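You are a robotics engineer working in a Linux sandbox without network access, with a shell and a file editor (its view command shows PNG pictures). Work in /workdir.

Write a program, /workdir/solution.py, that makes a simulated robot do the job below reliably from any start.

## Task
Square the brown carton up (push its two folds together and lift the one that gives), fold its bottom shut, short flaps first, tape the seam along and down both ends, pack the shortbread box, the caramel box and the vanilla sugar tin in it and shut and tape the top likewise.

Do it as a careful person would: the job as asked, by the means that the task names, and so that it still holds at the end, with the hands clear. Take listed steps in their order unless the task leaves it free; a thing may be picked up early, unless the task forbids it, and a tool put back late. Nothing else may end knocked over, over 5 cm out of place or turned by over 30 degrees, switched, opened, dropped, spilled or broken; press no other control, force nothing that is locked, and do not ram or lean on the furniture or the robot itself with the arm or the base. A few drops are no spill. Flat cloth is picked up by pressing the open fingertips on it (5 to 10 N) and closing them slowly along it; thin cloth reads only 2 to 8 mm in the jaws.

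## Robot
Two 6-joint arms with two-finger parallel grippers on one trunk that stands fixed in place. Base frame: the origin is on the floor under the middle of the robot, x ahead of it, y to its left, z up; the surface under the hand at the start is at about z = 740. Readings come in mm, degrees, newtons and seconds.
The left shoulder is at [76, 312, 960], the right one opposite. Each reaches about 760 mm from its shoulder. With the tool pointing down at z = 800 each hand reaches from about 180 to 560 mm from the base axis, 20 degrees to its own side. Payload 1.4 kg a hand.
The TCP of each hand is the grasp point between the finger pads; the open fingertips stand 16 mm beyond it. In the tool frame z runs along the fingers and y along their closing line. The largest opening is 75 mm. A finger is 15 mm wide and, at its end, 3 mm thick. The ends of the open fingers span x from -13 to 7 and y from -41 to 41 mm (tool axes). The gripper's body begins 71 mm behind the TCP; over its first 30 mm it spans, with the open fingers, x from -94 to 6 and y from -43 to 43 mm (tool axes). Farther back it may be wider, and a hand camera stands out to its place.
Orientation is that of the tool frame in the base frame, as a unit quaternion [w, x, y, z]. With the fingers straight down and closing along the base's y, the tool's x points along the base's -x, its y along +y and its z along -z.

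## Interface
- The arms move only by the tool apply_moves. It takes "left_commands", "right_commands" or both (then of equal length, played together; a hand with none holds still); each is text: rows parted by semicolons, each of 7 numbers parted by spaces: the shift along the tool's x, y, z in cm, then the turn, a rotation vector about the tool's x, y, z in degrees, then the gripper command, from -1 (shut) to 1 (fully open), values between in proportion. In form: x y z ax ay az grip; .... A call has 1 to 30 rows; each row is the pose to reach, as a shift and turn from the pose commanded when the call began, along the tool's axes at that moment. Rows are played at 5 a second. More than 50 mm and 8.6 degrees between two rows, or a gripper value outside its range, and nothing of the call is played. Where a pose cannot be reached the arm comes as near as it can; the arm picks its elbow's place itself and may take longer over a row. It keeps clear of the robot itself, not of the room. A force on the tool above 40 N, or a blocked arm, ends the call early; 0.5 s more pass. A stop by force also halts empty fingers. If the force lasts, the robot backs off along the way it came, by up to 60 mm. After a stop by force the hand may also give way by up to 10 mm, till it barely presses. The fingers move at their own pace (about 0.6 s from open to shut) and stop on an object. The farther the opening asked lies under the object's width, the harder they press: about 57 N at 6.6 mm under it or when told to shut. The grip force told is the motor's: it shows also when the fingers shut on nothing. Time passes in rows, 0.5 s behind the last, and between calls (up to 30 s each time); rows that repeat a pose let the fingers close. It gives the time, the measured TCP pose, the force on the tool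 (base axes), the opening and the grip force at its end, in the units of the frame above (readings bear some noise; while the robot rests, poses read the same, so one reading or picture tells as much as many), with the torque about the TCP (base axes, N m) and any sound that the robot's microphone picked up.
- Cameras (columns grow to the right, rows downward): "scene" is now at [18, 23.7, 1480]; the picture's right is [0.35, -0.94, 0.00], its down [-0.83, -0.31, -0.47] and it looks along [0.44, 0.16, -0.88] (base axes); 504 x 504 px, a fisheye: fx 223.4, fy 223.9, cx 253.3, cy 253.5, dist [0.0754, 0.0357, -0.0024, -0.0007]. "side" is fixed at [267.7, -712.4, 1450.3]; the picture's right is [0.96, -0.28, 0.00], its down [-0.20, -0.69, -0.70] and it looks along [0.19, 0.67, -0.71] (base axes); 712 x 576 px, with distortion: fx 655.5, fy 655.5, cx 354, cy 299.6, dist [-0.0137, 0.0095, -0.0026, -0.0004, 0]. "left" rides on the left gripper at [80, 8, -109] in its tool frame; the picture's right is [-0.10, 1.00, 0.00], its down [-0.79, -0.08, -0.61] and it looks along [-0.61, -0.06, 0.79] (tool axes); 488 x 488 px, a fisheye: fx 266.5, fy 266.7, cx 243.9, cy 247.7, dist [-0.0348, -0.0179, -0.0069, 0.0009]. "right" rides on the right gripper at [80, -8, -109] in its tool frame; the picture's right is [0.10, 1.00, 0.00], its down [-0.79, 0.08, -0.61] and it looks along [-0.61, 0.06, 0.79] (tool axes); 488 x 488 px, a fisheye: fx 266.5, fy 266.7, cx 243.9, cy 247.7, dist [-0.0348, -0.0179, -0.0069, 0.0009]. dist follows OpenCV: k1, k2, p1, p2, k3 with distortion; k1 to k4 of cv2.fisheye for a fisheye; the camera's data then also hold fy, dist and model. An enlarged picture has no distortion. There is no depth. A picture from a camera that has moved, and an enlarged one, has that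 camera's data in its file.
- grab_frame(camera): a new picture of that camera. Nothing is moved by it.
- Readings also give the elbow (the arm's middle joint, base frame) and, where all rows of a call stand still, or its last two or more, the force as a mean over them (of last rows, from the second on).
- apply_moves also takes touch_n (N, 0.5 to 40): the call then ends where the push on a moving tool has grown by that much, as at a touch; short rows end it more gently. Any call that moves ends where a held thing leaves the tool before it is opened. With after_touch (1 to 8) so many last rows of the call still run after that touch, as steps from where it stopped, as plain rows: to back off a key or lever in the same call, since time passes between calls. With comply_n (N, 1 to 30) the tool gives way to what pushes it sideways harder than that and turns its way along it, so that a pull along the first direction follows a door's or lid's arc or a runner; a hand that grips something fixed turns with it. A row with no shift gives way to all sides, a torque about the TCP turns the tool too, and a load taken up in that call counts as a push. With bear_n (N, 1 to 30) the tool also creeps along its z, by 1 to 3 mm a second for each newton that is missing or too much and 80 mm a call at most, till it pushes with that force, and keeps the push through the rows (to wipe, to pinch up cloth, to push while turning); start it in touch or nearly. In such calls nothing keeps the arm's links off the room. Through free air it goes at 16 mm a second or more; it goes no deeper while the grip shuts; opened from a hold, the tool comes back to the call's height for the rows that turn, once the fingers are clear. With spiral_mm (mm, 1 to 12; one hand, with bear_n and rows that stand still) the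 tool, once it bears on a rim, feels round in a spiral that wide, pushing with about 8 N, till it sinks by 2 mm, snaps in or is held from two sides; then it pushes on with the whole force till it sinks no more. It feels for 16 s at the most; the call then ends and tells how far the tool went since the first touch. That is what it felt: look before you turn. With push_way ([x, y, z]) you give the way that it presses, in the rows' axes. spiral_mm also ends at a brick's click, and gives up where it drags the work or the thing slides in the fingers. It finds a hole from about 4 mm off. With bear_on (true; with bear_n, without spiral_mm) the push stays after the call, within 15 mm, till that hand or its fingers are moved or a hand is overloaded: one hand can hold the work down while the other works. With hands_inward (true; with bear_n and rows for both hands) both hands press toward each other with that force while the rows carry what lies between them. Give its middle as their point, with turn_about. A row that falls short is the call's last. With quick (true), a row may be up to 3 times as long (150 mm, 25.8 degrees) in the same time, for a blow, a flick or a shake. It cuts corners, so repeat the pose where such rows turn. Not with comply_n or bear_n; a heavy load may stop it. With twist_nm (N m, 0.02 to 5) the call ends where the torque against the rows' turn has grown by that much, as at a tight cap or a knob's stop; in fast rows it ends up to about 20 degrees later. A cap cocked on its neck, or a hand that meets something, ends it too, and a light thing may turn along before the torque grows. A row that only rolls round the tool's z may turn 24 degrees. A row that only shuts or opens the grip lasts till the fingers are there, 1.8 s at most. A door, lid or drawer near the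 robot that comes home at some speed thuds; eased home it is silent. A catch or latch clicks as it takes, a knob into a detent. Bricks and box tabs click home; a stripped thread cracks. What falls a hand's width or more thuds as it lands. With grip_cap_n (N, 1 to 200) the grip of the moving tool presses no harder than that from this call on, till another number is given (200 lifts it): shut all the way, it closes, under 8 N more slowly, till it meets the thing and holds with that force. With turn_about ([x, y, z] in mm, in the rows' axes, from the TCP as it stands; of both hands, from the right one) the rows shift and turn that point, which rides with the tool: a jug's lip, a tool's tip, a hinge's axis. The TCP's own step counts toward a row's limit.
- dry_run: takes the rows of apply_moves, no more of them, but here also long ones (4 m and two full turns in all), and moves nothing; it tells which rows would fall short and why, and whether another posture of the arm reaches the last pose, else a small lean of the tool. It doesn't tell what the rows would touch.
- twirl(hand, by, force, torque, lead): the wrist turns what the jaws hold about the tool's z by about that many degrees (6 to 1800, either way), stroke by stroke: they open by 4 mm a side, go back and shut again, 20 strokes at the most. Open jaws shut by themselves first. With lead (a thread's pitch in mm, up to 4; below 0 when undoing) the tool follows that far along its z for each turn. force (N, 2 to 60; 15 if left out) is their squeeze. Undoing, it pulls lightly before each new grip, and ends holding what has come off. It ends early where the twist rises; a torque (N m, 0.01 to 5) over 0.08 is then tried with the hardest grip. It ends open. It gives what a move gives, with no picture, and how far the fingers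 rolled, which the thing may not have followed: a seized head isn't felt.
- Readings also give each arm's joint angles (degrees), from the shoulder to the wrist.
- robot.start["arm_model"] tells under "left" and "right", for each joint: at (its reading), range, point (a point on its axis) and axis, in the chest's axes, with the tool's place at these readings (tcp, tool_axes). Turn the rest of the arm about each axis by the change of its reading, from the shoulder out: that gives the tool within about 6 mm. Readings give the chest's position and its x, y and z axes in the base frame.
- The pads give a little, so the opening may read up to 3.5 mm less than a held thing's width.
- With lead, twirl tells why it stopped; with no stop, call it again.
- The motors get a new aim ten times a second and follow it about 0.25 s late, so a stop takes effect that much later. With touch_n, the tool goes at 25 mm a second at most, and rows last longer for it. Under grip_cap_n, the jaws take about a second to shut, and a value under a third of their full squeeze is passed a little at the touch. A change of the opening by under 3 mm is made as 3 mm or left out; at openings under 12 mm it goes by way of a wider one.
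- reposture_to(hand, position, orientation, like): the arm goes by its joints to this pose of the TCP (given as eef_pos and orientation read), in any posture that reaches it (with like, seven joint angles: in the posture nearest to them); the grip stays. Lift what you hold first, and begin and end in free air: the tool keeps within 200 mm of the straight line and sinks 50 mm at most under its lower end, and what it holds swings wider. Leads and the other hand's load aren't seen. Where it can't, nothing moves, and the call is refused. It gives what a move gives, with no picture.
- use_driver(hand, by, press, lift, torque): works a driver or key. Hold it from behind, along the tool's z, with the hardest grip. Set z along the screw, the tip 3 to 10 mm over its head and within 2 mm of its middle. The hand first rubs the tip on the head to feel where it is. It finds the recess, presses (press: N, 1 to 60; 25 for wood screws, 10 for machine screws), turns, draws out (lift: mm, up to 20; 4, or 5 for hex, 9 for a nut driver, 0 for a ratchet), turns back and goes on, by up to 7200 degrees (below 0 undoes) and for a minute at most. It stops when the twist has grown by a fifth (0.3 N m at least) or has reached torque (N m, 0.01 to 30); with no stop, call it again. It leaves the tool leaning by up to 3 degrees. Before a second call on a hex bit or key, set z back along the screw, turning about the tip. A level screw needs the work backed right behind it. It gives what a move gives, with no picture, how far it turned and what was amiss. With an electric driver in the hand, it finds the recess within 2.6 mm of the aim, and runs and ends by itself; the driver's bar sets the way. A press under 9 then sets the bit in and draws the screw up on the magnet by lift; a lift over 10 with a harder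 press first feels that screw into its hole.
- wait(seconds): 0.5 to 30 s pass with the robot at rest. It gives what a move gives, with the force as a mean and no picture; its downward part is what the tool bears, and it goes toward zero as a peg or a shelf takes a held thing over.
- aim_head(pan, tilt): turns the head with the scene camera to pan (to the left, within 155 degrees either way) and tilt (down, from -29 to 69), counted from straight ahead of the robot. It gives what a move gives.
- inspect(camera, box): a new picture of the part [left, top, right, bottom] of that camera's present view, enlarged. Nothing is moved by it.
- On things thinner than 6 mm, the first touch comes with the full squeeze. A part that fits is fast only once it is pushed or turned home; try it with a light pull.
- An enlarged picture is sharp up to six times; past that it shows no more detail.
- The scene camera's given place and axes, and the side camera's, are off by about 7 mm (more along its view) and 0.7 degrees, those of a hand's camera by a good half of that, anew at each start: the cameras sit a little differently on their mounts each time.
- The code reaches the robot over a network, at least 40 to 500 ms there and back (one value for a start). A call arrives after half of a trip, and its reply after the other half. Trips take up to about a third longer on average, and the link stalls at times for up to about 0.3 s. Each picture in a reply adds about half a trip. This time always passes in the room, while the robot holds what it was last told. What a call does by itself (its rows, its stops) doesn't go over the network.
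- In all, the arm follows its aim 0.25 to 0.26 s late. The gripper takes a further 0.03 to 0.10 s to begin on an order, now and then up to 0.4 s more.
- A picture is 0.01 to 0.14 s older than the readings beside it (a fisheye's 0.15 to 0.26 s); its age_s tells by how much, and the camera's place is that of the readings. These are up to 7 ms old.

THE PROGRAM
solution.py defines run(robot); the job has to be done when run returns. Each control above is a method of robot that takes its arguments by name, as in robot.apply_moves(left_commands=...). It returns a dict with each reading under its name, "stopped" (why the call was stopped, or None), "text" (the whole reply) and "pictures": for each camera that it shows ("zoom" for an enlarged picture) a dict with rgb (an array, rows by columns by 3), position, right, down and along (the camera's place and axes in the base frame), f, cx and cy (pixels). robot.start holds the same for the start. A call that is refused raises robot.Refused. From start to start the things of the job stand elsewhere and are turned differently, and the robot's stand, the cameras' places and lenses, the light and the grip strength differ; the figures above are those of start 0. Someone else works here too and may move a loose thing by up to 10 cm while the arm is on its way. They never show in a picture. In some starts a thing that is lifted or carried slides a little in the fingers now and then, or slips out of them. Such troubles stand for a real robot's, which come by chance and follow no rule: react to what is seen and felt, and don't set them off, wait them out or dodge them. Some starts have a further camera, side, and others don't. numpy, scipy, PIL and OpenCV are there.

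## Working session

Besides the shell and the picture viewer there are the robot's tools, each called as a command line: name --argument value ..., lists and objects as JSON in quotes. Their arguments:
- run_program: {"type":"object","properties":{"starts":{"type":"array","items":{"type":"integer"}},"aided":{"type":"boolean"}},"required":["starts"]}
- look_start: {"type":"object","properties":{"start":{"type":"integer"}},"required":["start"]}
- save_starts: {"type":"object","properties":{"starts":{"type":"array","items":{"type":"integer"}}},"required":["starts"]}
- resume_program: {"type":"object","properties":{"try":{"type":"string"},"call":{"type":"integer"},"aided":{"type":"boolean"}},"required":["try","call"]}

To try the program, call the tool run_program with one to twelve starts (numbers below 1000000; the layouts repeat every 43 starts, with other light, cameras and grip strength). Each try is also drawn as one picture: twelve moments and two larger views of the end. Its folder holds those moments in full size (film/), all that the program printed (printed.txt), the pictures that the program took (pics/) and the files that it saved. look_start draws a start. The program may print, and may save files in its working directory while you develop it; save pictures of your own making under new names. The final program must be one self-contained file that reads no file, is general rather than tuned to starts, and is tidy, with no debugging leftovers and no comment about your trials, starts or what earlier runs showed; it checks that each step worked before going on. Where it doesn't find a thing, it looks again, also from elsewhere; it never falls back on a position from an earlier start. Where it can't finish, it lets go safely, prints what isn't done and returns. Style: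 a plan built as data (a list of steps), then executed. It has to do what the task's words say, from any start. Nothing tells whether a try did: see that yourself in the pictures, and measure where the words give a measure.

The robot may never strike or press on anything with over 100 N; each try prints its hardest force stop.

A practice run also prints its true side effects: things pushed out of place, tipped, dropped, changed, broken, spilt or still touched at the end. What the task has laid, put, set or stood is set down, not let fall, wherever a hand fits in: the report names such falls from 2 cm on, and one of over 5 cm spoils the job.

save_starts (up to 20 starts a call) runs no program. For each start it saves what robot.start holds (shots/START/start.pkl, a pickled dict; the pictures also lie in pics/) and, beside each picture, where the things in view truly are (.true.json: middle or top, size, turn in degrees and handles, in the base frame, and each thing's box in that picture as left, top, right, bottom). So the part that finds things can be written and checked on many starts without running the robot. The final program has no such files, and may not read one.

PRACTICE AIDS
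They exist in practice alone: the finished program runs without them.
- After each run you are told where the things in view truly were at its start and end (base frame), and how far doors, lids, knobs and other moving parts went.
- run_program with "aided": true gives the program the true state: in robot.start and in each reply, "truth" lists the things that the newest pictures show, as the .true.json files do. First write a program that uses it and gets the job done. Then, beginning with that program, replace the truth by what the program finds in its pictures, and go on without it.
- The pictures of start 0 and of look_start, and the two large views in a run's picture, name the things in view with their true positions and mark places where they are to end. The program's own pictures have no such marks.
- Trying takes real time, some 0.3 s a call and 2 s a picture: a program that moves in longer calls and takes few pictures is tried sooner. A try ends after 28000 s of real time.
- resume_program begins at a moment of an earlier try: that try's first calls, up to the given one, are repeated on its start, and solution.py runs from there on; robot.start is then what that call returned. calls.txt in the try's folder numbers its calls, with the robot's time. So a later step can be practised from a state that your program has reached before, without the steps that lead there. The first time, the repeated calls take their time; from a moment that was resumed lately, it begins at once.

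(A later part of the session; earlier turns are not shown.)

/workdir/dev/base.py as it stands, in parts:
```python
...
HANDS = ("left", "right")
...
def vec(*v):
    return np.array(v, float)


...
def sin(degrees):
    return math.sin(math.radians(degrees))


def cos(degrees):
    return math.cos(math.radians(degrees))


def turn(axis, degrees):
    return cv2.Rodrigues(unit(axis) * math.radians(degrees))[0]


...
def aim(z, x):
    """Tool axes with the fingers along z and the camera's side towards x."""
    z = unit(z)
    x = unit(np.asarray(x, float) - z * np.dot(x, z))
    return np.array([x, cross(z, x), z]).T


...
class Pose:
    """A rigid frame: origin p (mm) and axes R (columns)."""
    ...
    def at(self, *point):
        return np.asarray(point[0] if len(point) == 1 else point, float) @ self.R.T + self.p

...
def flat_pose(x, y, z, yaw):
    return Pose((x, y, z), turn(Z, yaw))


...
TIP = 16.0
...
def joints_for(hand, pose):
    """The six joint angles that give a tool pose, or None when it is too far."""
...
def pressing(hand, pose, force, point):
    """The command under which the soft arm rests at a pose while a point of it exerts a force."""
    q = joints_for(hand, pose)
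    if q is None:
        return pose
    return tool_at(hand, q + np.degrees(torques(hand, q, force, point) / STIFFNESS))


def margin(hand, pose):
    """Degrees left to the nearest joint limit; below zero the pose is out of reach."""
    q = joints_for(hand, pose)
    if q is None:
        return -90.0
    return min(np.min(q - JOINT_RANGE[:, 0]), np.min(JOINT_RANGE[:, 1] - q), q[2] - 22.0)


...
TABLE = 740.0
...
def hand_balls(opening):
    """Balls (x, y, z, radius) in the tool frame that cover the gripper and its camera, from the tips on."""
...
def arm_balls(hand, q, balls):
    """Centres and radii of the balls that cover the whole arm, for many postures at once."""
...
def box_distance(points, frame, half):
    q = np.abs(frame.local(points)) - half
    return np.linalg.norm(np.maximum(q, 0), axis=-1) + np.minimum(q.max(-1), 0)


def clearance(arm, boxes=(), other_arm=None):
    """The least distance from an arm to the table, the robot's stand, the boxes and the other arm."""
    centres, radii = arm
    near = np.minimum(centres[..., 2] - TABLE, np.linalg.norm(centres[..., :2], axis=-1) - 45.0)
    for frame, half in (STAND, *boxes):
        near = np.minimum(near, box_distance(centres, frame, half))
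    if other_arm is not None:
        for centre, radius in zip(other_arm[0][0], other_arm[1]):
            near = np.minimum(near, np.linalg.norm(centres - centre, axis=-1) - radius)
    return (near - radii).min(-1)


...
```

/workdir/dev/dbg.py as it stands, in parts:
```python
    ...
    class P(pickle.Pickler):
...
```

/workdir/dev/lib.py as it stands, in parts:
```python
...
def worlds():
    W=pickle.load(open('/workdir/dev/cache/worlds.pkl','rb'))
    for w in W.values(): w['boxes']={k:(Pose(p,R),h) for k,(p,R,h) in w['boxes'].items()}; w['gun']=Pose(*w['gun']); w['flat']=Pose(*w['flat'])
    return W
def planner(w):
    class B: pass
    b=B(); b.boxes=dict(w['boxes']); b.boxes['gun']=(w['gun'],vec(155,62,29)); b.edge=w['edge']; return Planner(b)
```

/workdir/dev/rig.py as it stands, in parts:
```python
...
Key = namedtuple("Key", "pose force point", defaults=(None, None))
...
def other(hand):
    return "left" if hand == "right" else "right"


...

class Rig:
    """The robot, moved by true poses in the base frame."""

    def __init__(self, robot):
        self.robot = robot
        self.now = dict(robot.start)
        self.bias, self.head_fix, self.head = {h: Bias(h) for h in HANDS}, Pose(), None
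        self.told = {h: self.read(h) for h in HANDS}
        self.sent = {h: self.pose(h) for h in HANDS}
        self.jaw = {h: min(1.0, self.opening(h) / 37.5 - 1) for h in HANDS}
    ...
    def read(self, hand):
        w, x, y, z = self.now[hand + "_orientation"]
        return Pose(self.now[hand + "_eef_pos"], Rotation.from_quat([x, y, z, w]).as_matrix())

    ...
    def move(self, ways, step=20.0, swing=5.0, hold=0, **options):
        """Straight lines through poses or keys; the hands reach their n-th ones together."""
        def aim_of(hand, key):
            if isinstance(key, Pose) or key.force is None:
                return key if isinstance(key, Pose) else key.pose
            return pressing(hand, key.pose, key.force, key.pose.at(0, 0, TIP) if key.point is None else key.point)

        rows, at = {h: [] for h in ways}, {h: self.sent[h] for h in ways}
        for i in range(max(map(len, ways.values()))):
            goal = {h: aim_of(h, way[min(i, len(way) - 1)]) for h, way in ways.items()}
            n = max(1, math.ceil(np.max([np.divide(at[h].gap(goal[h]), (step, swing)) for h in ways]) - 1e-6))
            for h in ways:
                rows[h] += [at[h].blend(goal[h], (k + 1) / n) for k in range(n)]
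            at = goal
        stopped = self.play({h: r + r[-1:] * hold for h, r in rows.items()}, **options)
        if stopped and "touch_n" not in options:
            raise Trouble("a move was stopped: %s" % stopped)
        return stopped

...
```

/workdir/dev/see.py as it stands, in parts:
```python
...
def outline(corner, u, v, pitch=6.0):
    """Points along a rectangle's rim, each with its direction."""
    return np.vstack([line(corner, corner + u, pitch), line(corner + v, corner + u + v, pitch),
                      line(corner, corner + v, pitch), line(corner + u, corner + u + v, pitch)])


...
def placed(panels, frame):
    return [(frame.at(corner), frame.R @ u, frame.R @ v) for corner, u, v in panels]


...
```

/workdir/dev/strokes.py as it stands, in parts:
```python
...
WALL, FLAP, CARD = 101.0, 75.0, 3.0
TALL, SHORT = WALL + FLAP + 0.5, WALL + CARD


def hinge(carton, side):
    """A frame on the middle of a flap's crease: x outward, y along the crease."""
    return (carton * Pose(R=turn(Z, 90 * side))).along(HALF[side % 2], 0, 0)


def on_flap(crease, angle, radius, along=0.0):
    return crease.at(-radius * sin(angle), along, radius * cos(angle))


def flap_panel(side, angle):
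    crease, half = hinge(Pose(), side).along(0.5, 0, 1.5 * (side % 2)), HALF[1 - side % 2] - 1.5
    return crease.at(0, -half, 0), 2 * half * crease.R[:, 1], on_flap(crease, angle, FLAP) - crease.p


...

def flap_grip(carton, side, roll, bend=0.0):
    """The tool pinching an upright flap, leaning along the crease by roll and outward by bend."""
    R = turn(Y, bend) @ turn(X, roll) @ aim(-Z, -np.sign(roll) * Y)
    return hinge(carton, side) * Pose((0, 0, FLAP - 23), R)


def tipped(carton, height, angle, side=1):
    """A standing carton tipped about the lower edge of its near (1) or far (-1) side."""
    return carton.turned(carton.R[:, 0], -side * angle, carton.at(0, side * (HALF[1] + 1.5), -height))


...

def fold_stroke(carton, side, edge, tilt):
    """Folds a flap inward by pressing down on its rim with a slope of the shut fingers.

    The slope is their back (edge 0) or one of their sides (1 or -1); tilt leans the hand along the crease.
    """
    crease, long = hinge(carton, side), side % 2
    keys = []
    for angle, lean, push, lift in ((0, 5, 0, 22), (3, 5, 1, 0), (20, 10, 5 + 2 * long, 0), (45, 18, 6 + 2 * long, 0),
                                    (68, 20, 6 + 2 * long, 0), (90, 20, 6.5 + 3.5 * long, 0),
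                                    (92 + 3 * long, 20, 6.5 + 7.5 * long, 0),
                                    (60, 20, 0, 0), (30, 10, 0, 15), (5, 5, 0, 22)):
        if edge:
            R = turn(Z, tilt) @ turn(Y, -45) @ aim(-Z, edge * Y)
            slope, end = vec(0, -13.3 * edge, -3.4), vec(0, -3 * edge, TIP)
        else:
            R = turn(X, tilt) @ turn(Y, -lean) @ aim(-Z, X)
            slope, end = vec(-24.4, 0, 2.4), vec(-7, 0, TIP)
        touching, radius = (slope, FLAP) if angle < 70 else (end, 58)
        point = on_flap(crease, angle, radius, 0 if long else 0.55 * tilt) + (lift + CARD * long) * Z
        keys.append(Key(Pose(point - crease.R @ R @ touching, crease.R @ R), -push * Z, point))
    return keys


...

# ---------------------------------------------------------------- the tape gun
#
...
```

```bash
cd /workdir; for f in back nearflap farflap arc; do for n in 051 036; do awk "/^def $f\(/{f=1;print;next} /^def /{f=0} f" runs/${n}_start14/solution.py; done | awk '!s[$0]++'; done; awk '/^def run/{f=1} f' runs/036_start14/solution.py; cut -c1-130 runs/036_start14/printed.txt | head -40; cut -c1-130 runs/034_start14/printed.txt | head -16;  cut -c1-130 runs/051_start14/printed.txt
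```

```text
def back(S,h,a,lean,fw,f=0,s=22,r=58,off=12,up=0):
    n=S.R[:,0]*SIGN[h]; t=np.cross(Z,n)
    R=turn(S.R[:,0],-fw)@turn(t,-lean)@aim(-Z,n)
    c,sn=math.cos(math.radians(a)),math.sin(math.radians(a))
    early=a<52+lean
    rr=75 if early else r
    Q=S.p+n*(110-rr*sn)+Z*(rr*c+up)-S.R[:,1]*off
    return pressing(h,Pose(Q-R@(vec(-7-s*.79,0,16-s*.62) if early else vec(-7,0,16)),R),-f*Z,Q)
def nearflap(S,h,a,lean,f=0,s=22,r=58,off=0,up=0,side=30):
    n=-S.R[:,1]*np.sign(S.R[0,1]); t=np.cross(Z,n)
    R=turn(n,SIGN[h]*side)@turn(t,-lean)@aim(-Z,n)
    c,sn=math.cos(math.radians(a)),math.sin(math.radians(a))
    early=a<52+lean
    rr=75 if early else r
    Q=S.p+n*(77-rr*sn)+Z*(rr*c+up+3)+S.R[:,0]*off
    return pressing(h,Pose(Q-R@(vec(-7-s*.79,0,16-s*.62) if early else vec(-7,0,16)),R),-f*Z,Q)
def farflap(S,h,a,pitch,f=0,s=22,r=58,off=0,up=0,toe=20):
    n=S.R[:,1]*np.sign(S.R[0,1]); t=np.cross(Z,n)
    R=turn(Z,-SIGN[h]*toe)@turn(t,pitch)@aim(n,t*SIGN[h])
    c,sn=math.cos(math.radians(a)),math.sin(math.radians(a))
    early=a<90-(pitch-28)
    rr=75 if early else r
    Q=S.p+n*(77-rr*sn)+Z*(rr*c+up+3)+S.R[:,0]*off
    low=-np.sign(R[2,1])
    return pressing(h,Pose(Q-R@(vec(0,low*(3+s*.47),16-s*.88) if early else vec(0,3*low,16)),R),-f*Z,Q)
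RESUME = {'calls':73,'sent':{'left':Pose([336.75128486497636, 134.06946878319187, 995.2812647523363],[[0.04546002281696935, 0.9825873921108027, 0.18015383201689594], [0.8173051729926578, 0.06711291837125948, -0.5722832431472499], [-0.5744089488551881, 0.1732566681331024, -0.8000228036890533]]),'right':Pose([357.09130586484076, -169.06946878319178, 995.6252930387443],[[0.15374098303313358, -0.9825873921108027, 0.1043346874289523], [-0.8173051729926578, -0.06711291837125949, 0.57228324314725], [-0.5553160940720586, -0.17325666813310253, -0.8133917645341437]])},'jaw':{'left':-1.0,'right':-1.0},'frame':Pose([0.0, 0.0, 0.0],[[1.0, 0.0, 0.0], [0.0, 1.0, 0.0], [0.0, 0.0, 1.0]]),'cams':{'scene':{'position':np.array([-1.2, 38.2, 1472.5]),'right':np.array([0.6495, -0.7603, 0.0]),'down':np.array([-0.7087, -0.6054, -0.3624]),'along':np.array([0.2755, 0.2354, -0.932]),'f':223.4,'cx':253.3,'cy':253.5,'fy':223.9,'dist':np.array([0.0754, 0.0357, -0.0024, -0.0007]),'model':'fisheye','age_s':0.194,'rgb':None},'right':{'position':np.array([188.7, -57.7, 1101.3]),'right':np.array([-0.0999, 0.995, 0.0024]),'down':np.array([0.7837, 0.0772, 0.6163]),'along':np.array([0.6132, 0.0634, -0.7875]),'f':266.5,'cx':243.9,'cy':247.7,'fy':266.7,'dist':np.array([-0.0348, -0.0179, -0.0069, 0.0009]),'model':'fisheye','age_s':0.206,'rgb':None},'left':{'position':np.array([209.2, 275.0, 1103.7]),'right':np.array([0.0971, 0.9953, -0.0064]),'down':np.array([0.7884, -0.073, 0.6109]),'along':np.array([0.6074, -0.0644, -0.7918]),'f':266.5,'cx':243.9,'cy':247.7,'fy':266.7,'dist':np.array([-0.0348, -0.0179, -0.0069, 0.0009]),'model':'fisheye','age_s':0.201,'rgb':None},'side':{'position':np.array([662.7, -71.8, 2086.4]),'right':np.array([0.5677, 0.8232, 0.0]),'down':np.array([0.8078, -0.557, -0.193]),'along':np.array([-0.1589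, 0.1096, -0.9812]),'f':779.7,'cx':354.0,'cy':299.6,'fy':779.7,'dist':np.array([-0.0137, 0.0095, -0.0026, -0.0004, 0.0]),'model':'radial','age_s':0.106,'rgb':None}},'W':{'S':Pose([348.5, -17.5, 916.5],[[-0.06711291837125943, -0.9977453864527225, 0.0], [0.9977453864527225, -0.06711291837125943, 0.0], [0.0, 0.0, 0.9999999999999999]])}}
def arc(h,S,n,half,a,r,R,f=0,off=0,out=0):
    n=S.R@vec(*n,0); t=np.cross(Z,n)
    c,s=math.cos(math.radians(a)),math.sin(math.radians(a)); nn=n*c+Z*s
    Q=S.p+n*(half-r*s)+Z*r*c+t*off+nn*(2+out)
    l=-nn@R; pt=vec(np.clip(l[0]*20,-7,7),np.clip(l[1]*10,-3,3),16)
    return pressing(h,Pose(Q-R@pt,R),-f*nn,Q)
def run(robot):
    rig,W=boot(robot); rig.look('scene'); S=struth(rig); rig.boxes['carton']=(S.moved(-50*Z),vec(112,79,127))
    rig.travel('right',Pose((300,-300,1000),DOWN))
    h='left'
    rig.travel(h,nearflap(S,h,0,5,up=22))
    for a,l,f in ((3,5,1),(20,10,7),(45,18,8),(68,20,8),(90,20,10),(95,20,14)):
        rig.go(h,nearflap(S,h,a,l,f),step=6); show(rig,str(a),[h],st=True)
    rig.go(h,[nearflap(S,h,60,20),nearflap(S,h,30,10,up=15),nearflap(S,h,0,5,up=22)],step=12); state(rig,'back')
    rig.travel('left',Pose((300,260,1000),DOWN)); rig.look('scene'); S=struth(rig)
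    h='right'
    rig.travel(h,farflap(S,h,0,48,up=22))
    for a,l,f in ((3,48,1),(20,48,7),(45,45,8),(68,45,8),(90,45,10),(95,45,14)):
        rig.go(h,farflap(S,h,a,l,f),step=6); show(rig,str(a),[h],st=True)
    rig.go(h,[farflap(S,h,60,45),farflap(S,h,30,45,up=15),farflap(S,h,10,45,up=22)],step=12); state(rig,'back')
    rig.travel('right',Pose((300,-300,1000),DOWN)); rig.look('scene'); S=struth(rig); print(S)
    ck(rig,'longs',dict(S=S))
    zoom(rig,'scene',S.p,350); zoom(rig,'side',S.p,350)
3       L(249 -25 984) d(-2 -1 4) F(-1 -1 0) <> c(272 -17 866) y-86 t90 bb=-2 fb=-1 lb=85 rb=90 lw=87 
20      L(260 -22 981) d(-9 -10 23) F(-2 2 5) dr(-5 1 -1) <> c(275 -17 866) y-87 t90 bb=-2 fb=6 lb=85 rb=90 ft=-1 lw=88 
45      L(281 -19 979) d(-19 -10 39) F(-4 2 8) dr(-6 4 0) <> c(279 -17 866) y-87 t90 bb=-2 fb=21 lb=85 rb=90 bt=5 ft=-3 lw=89 
68      L(313 -19 946) d(-4 -11 32) F(-2 1 6) dr(-6 0 1) <> c(274 -17 866) y-87 t90 bb=-7 fb=60 lb=88 rb=90 ft=1 lw=89 
90      L(315 -14 922) d(-14 -14 38) F(-2 -0 8) dr(-5 3 1) <> c(289 -15 866) y-88 t90 bb=-4 fb=79 lb=89 rb=89 bt=6 ft=-1 lw=89 
95      L(317 -13 914) d(-14 -21 50) F(-2 -1 13) dr(-8 4 1) <> c(289 -14 866) y-88 t90 bb=-6 fb=90 lb=90 rb=90 bt=6 ft=-1 lw=89 
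 <back> c(295 -14 866) y-89 t90 bb=-1 fb=47 lb=88 rb=90 lw=89 
3       R(469 -4 996) d(5 1 13) F(-0 -3 3) dr(1 -2 -0) <> c(296 -14 868) y-89 t90 bb=-1 fb=47 lb=88 rb=90 bt=2 lw=89 
20      R(453 -3 993) d(27 12 49) F(3 1 9) dr(6 -9 -1) <> c(292 -14 866) y-89 t90 bb=6 fb=47 lb=88 rb=90 ft=2 lw=89 
45      R(433 -3 991) d(36 16 67) F(3 -0 10) dr(9 -12 -3) <> c(288 -14 866) y-89 t90 bb=17 fb=47 lb=88 rb=90 bt=-3 ft=5 lw=89 
68      R(404 -3 954) d(25 17 53) F(-1 -2 11) dr(7 -9 -2) <> c(297 -14 866) y-89 t90 bb=60 fb=52 lb=88 rb=90 bt=2 ft=2 lw=89 
90      R(402 -1 942) d(40 35 73) F(2 2 11) dr(12 -14 -2) <> c(293 -14 866) y-89 t90 bb=67 fb=63 lb=88 rb=89 ft=5 lw=89 
95      R(398 -1 926) d(51 47 81) F(2 2 14) dr(14 -16 -2) <> c(290 -14 866) y-89 t90 bb=90 fb=76 lb=90 rb=90 bt=-3 ft=8 lw=89 
 <back> c(285 -17 866) y-88 t90 bb=47 fb=47 lb=89 rb=90 bt=-1 ft=2 lw=88 
[362.5 -18.0 916.5 | x -0.03 1.00 0.00 | z 0.00 0.00 1.00]
ck longs 95
3       L(352 114 980) d(-1 0 2) F(0 0 1) <> c(268 -21 866) y-87 t90 bb=-1 ft=2 lw=89 
20      L(351 101 982) d(3 9 18) F(-2 2 6) dr(1 -2 -0) <> c(269 -21 866) y-87 t90 bb=-1 lb=10 ft=1 lw=89 
45      L(353 64 965) d(4 2 19) F(-1 0 6) dr(-0 -3 -1) <> c(270 -21 866) y-87 t90 bb=-1 lb=45 bt=1 lw=89 
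68      L(350 58 938) d(2 12 17) F(-2 2 4) dr(3 -1 -1) <> c(270 -22 866) y-87 t90 bb=-1 lb=66 bt=1 lw=88 
90      L(349 55 919) d(3 21 23) F(2 1 6) dr(5 -1 -1) <> c(270 -22 866) y-87 t90 bb=-1 lb=98 bt=1 lw=88 
 <back> c(270 -25 866) y-87 t90 bb=-1 lb=50 bt=1 lw=88 
3       R(368 -151 980) d(0 -1 2) F(-0 1 -0) <> c(270 -25 866) y-87 t90 bb=-1 lb=50 bt=1 lw=88 
20      R(365 -139 978) d(6 -9 15) F(0 -2 5) dr(-1 -3 -0) <> c(270 -25 866) y-87 t90 bb=-1 lb=50 rb=9 bt=1 lw=88 
45      R(361 -107 964) d(5 -7 18) F(-1 -2 6) dr(-1 -3 0) <> c(270 -25 866) y-87 t90 bb=-1 lb=50 rb=37 bt=1 lw=88 
68      R(358 -87 932) d(3 -4 11) F(-0 -1 2) dr(-1 -2 0) <> c(270 -25 866) y-87 t90 bb=-1 lb=50 rb=68 bt=1 lw=88 
90      R(355 -86 915) d(4 -14 18) F(1 -2 5) dr(-3 -2 -0) <> c(270 -25 866) y-87 t90 bb=-1 lb=50 rb=87 bt=1 lw=88 
 <back> c(272 -19 866) y-86 t90 bb=-1 lb=50 rb=44 bt=1 lw=87 
ck half 63
[348.5 -17.5 916.5 | x -0.07 1.00 0.00 | z 0.00 0.00 1.00]
65      L(340 52 937) d(-0 6 2) F(-2 3 2) R(353 -87 942) d(4 -7 7) F(1 -2 4) <> c(272 -17 866) y-86 t90 bb=-1 lb=63 rb=63 bt=1 lw=
90      L(341 47 917) d(9 -3 14) F(-0 2 4) dr(-2 -3 0) R(352 -83 924) d(12 1 19) F(0 -2 8) dr(1 -3 -0) <> c(272 -17 866) y-86 t90 
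 <bent> c(272 -17 866) y-86 t90 lb=132 rb=143 
 <back> c(272 -19 866) y-87 t90 lb=68 rb=75 
 <bent> c(272 -19 866) y-87 t90 lb=135 rb=144 
 <back> c(273 -20 866) y-87 t90 lb=73 rb=80 
 <bent> c(272 -20 866) y-87 t90 lb=137 rb=146 
 <held> c(272 -20 866) y-87 t90 lb=138 rb=146 
 <back> c(272 -20 866) y-87 t90 lb=84 rb=92 
 <bent> c(272 -20 866) y-87 t90 lb=140 rb=148 
 <held> c(272 -20 866) y-87 t90 lb=140 rb=148 
 <back> c(273 -21 866) y-87 t90 lb=85 rb=90 
 <> c(273 -21 866) y-87 t90 bb=-1 fb=-1 lb=85 rb=90 lw=87 
ck seventy 82
3       L(248 -29 984) d(-3 0 3) F(-1 1 -0) <> c(273 -21 866) y-87 t90 bb=-1 fb=-1 lb=85 rb=90 lw=87 
20      L(261 -25 982) d(-9 -10 24) F(-3 -0 5) dr(-5 1 -0) <> c(275 -21 866) y-87 t90 bb=-1 fb=6 lb=85 rb=90 bt=2 lw=88 
45      L(280 -23 979) d(-20 -9 40) F(-3 2 11) dr(-6 4 0) <> c(280 -21 866) y-88 t90 bb=-1 fb=20 lb=85 rb=90 bt=5 ft=-3 lw=89 
68      L(313 -23 946) d(-4 -10 32) F(-2 2 7) dr(-6 0 1) <> c(274 -22 866) y-88 t90 bb=-7 fb=60 lb=88 rb=90 ft=1 lw=90 
90      L(316 -18 922) d(-14 -14 39) F(-1 1 9) dr(-6 3 1) <> c(291 -19 866) y-89 t90 bb=-2 fb=79 lb=89 rb=90 bt=5 ft=-2 lw=90 
```

```bash
cd /workdir/dev; python3 - <<'E'
import re
s=open('strokes.py').read()
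a=s.index('def fold_stroke'); b=s.index('# ---------------------------------------------------------------- the tape gun')
s=s[:a]+'''def fold_stroke(carton, side, last, roll, tilt, slope):
    """Folds a flap to an angle by pressing down, first on its rim with a slope of the shut fingers, then with their tips.

    The hand is rolled about itself and tilted along the crease; it leans inward as far as the slope asks.
    """
    crease, long = hinge(carton, side), side % 2
    R = turn(X, tilt) @ turn(Z, roll) @ aim(-Z, X)
    slopes = np.radians(np.arange(120))
    reach = -FINGERS @ R.T @ np.array([np.sin(slopes), 0 * slopes, np.cos(slopes)])
    own = np.argmax(reach[4:].max(0) >= reach[:4].max(0))
    end, root = FINGERS[reach[:4, own].argmax()], FINGERS[4 + reach[4:, own].argmax()]
    R = turn(Y, slope - own) @ R
    flank = end + 22 * (root - end) / np.linalg.norm((R @ (root - end))[::2])
    along = np.clip(R[1] @ (end - vec(-25, 0, -60)), -45, 45)
    keys = []
    for angle, push, lift in ((0, 0, 25), (2, 1, 0), (20, 5, 0), (40, 6, 0), (90 - slope, 6, 0), (78, 6, 0), (90, 6, 0),
                              ((90 + last) / 2, 6, 0), (last, 7, 0)):
        if angle <= 90 - slope:
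            touching, radius = flank, FLAP
        else:
            touching, radius = min(FINGERS[:4], key=lambda corner: R @ corner @ vec(cos(angle), 0, sin(angle))), 53
        point = on_flap(crease, angle, radius, along + R[1] @ (touching - end)) + (lift + CARD * long) * Z
        keys.append(Key(Pose(point - crease.R @ R @ touching, crease.R @ R), -push * (1 + 0.4 * long) * Z, point))
    return keys


'''+s[b:]
s=s.replace('''TALL, SHORT = WALL + FLAP + 0.5, WALL + CARD
''','''TALL, SHORT = WALL + FLAP + 0.5, WALL + CARD
FINGERS = np.array([(x, side * y, z) for x, y, z in ((-4, 3, TIP), (7, 3, TIP), (-50, 15, -34), (7, 15, -34))
                    for side in (1, -1)])
''')
a=s.index('def flap_grip'); b=s.index('def tipped')
s=s[:a]+'''def flap_grip(carton, side, facing, roll, bend=0.0):
    """The tool pinching a flap that is bent outward, facing one way along the crease and leaning along it by roll."""
    return hinge(carton, side) * Pose(R=turn(Y, bend)) * Pose((0, 0, FLAP - 23), turn(X, roll) @ aim(-Z, facing * Y))


'''+s[b:]
open('strokes.py','w').write(s)
s=open('base.py').read()
s=s.replace('''def clearance(arm,''','''def panel_distance(points, corner, u, v):
    a, b = (np.clip((points - corner) @ side / (side @ side), 0, 1)[..., None] for side in (u, v))
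    return np.linalg.norm(points - corner - a * u - b * v, axis=-1)


def clearance(arm,''')
open('base.py','w').write(s)
s=open('calib.py').read()
s=re.sub(r"    if 'DEBUG'.*\n","",s); open('calib.py','w').write(s)
E
cat > plan.py <<'E'


# ---------------------------------------------------------------- choosing how and where

AMPLE, ENOUGH = 15.0, 3.0


def poses_of(keys):
    return [key if isinstance(key, Pose) else key.pose for key in keys]


class Planner:
    """Picks, among the ways to do a thing, one that the arms reach with room to spare."""

    def __init__(self, bench):
        self.bench = bench

    def ease(self, hand, keys, opening=0.0, carried=(), beside=(), panels=(), ignore=()):
        """The least of the joints' margins (degrees) and of the room around the arm, weighted alike.

        The arm is to keep clear of the other hand's poses beside it, and all but the fingers' ends of the panels.
        """
        least = AMPLE
        for key in keys:
            least = min(least, margin(hand, key if isinstance(key, Pose) else key.pose))
            if least < 0:
                return least
        least = min(least, *(margin(hand, aim_of(hand, key)) + 4 for key in keys))
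        postures = [joints_for(hand, pose) for pose in poses_of(keys)]
        arm = arm_balls(hand, postures, np.vstack([hand_balls(opening)[6:], *carried]))
        boxes = [box for name, box in self.bench.boxes.items() if name not in ("carton", *ignore)]
        room = [clearance(arm, boxes).min()]
        room += [clearance(arm, (), arm_balls(other(hand), joints_for(other(hand), pose), hand_balls(25))).min()
                 for pose in poses_of(beside)]
        room += [2 * (panel_distance(arm[0], *panel) - arm[1]).min() for panel in panels]
        return min(least, min(room) / 1.5 + 3)

    def both(self, strokes):
        return min(self.ease(hand, keys) for hand, keys in strokes.items())

    @staticmethod
    def best(options, judge, wanted=AMPLE):
        """The ease of the first option that is as easy as wanted, or else of the easiest, and that option."""
        best = -math.inf, None
        for option in options:
            best = max(best, (judge(*option), option), key=lambda pair: pair[0])
            if best[0] >= wanted:
                break
        return best

    def footing(self, frame, half, ignore=()):
        """How far a rectangle on the table stays from the table's edge and from the things on it."""
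        rim = frame.at(outline(-vec(*half, 0), 2 * half[0] * X, 2 * half[1] * Y, 15)[:, :3]) * (1, 1, 0) + (TABLE + 5) * Z
        return min(rim[:, 0].min() - self.bench.edge + 10,
                   *(box_distance(rim, *box).min() for name, box in self.bench.boxes.items()
                     if name not in ("carton", *ignore)))

    def folding(self, carton, side, wanted=AMPLE):
        """The hand with which to fold a flap, and its roll, tilt and slope."""
        options = product(HANDS, range(-90, 91, 15), range(-45, 46, 15), (25, 35))
        options = sorted(options, key=lambda how: abs(how[1]) / 3 + abs(how[2]) + abs(how[3] - 35 + 10 * (side % 2)))
        last, others = (95, (90, 47, 90, 0)) if side % 2 else (132, (85, 0, 85, 0))
        panels = placed([flap_panel(k, 0 if k % 2 else 85) for k in range(4) if k % 2 != side % 2], carton)
        return self.best(options, lambda hand, *how: self.ease(
            hand, fold_stroke(carton, side, last, *how)[::4], panels=panels), wanted)
E
python3 - <<'E'
s=open('/workdir/dev/rig.py').read()
a=s.index('        def aim_of(hand, key):'); b=s.index('        rows, at = {h: []')
s=s[:a]+s[b:]
s=s.replace('''class Rig:
''','''def aim_of(hand, key):
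    """The pose to command for a pose or a key."""
    if isinstance(key, Pose) or key.force is None:
        return key if isinstance(key, Pose) else key.pose
    return pressing(hand, key.pose, key.force, key.pose.at(0, 0, TIP) if key.point is None else key.point)


class Rig:
''')
open('/workdir/dev/rig.py','w').write(s)
E
cat > t.py <<'E'
from lib import *
W=worlds(); P=planner(W[13]); P.bench.boxes={}
for H in (TALL,SHORT):
  for x,y,h in ((420,-170,110),(470,-200,130),(380,-200,110),(430,-130,115),(350,-220,110),(400,-100,90),(480,-150,115)):
    t=time.time(); S=flat_pose(x,y,740+H,h)
    print(H,x,y,h,*['%.0f %s'%(e,(o[0][0],*o[1:])) for e,o in (P.folding(S,k) for k in range(4))],'%.1fs'%(time.time()-t))
E
python3 t.py
```

```text
176.5 420 -170 110 15 ('r', 0, -15, 35) 15 ('l', 0, 45, 25) 15 ('r', 0, 15, 35) 15 ('r', -75, 0, 25) 0.1s
176.5 470 -200 130 15 ('r', -15, -15, 35) 15 ('r', 0, 45, 25) 8 ('r', -15, 0, 25) 15 ('r', 60, 0, 25) 0.2s
176.5 380 -200 110 15 ('r', 0, -15, 35) 15 ('l', 0, 45, 25) 15 ('r', -15, 15, 35) 15 ('r', 75, 0, 25) 0.1s
176.5 430 -130 115 15 ('r', 0, -15, 35) 15 ('l', 0, 45, 25) 15 ('r', 0, 15, 35) 15 ('r', 75, 0, 25) 0.1s
176.5 350 -220 110 15 ('r', 0, -15, 35) 15 ('l', 0, 45, 25) 15 ('r', -15, 15, 35) 15 ('r', 75, 0, 25) 0.1s
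176.5 400 -100 90 11 ('r', 30, 0, 25) 15 ('l', 0, 30, 35) 15 ('r', 0, 15, 35) 15 ('r', -60, 0, 25) 0.3s
176.5 480 -150 115 15 ('r', 0, -15, 35) 15 ('l', 15, 45, 25) 15 ('r', -15, 15, 25) 15 ('r', 75, 0, 25) 0.1s
104.0 420 -170 110 15 ('r', 0, 0, 35) 15 ('l', 0, 45, 25) 15 ('r', 0, 0, 35) 15 ('r', -75, 0, 25) 0.1s
104.0 470 -200 130 15 ('r', 0, -15, 35) 15 ('r', 0, 30, 25) 14 ('r', -30, 0, 35) 15 ('r', 60, 0, 25) 0.2s
104.0 380 -200 110 15 ('r', 0, 0, 35) 15 ('r', 0, 30, 35) 15 ('r', 0, 0, 35) 15 ('r', 75, 0, 25) 0.1s
104.0 430 -130 115 15 ('r', 0, 0, 35) 15 ('l', 0, 30, 25) 15 ('r', 0, 0, 35) 15 ('r', 75, 0, 25) 0.1s
104.0 350 -220 110 15 ('r', 0, 0, 35) 15 ('r', 0, 30, 35) 15 ('r', -15, 0, 35) 15 ('r', 75, 0, 25) 0.1s
104.0 400 -100 90 15 ('r', 30, 0, 35) 15 ('r', 0, -15, 35) 15 ('r', 0, 15, 35) 15 ('r', -60, 0, 25) 0.1s
104.0 480 -150 115 15 ('r', 0, -15, 35) 15 ('l', 0, 45, 25) 15 ('r', -15, 15, 35) 15 ('r', 75, 0, 25) 0.1s
```

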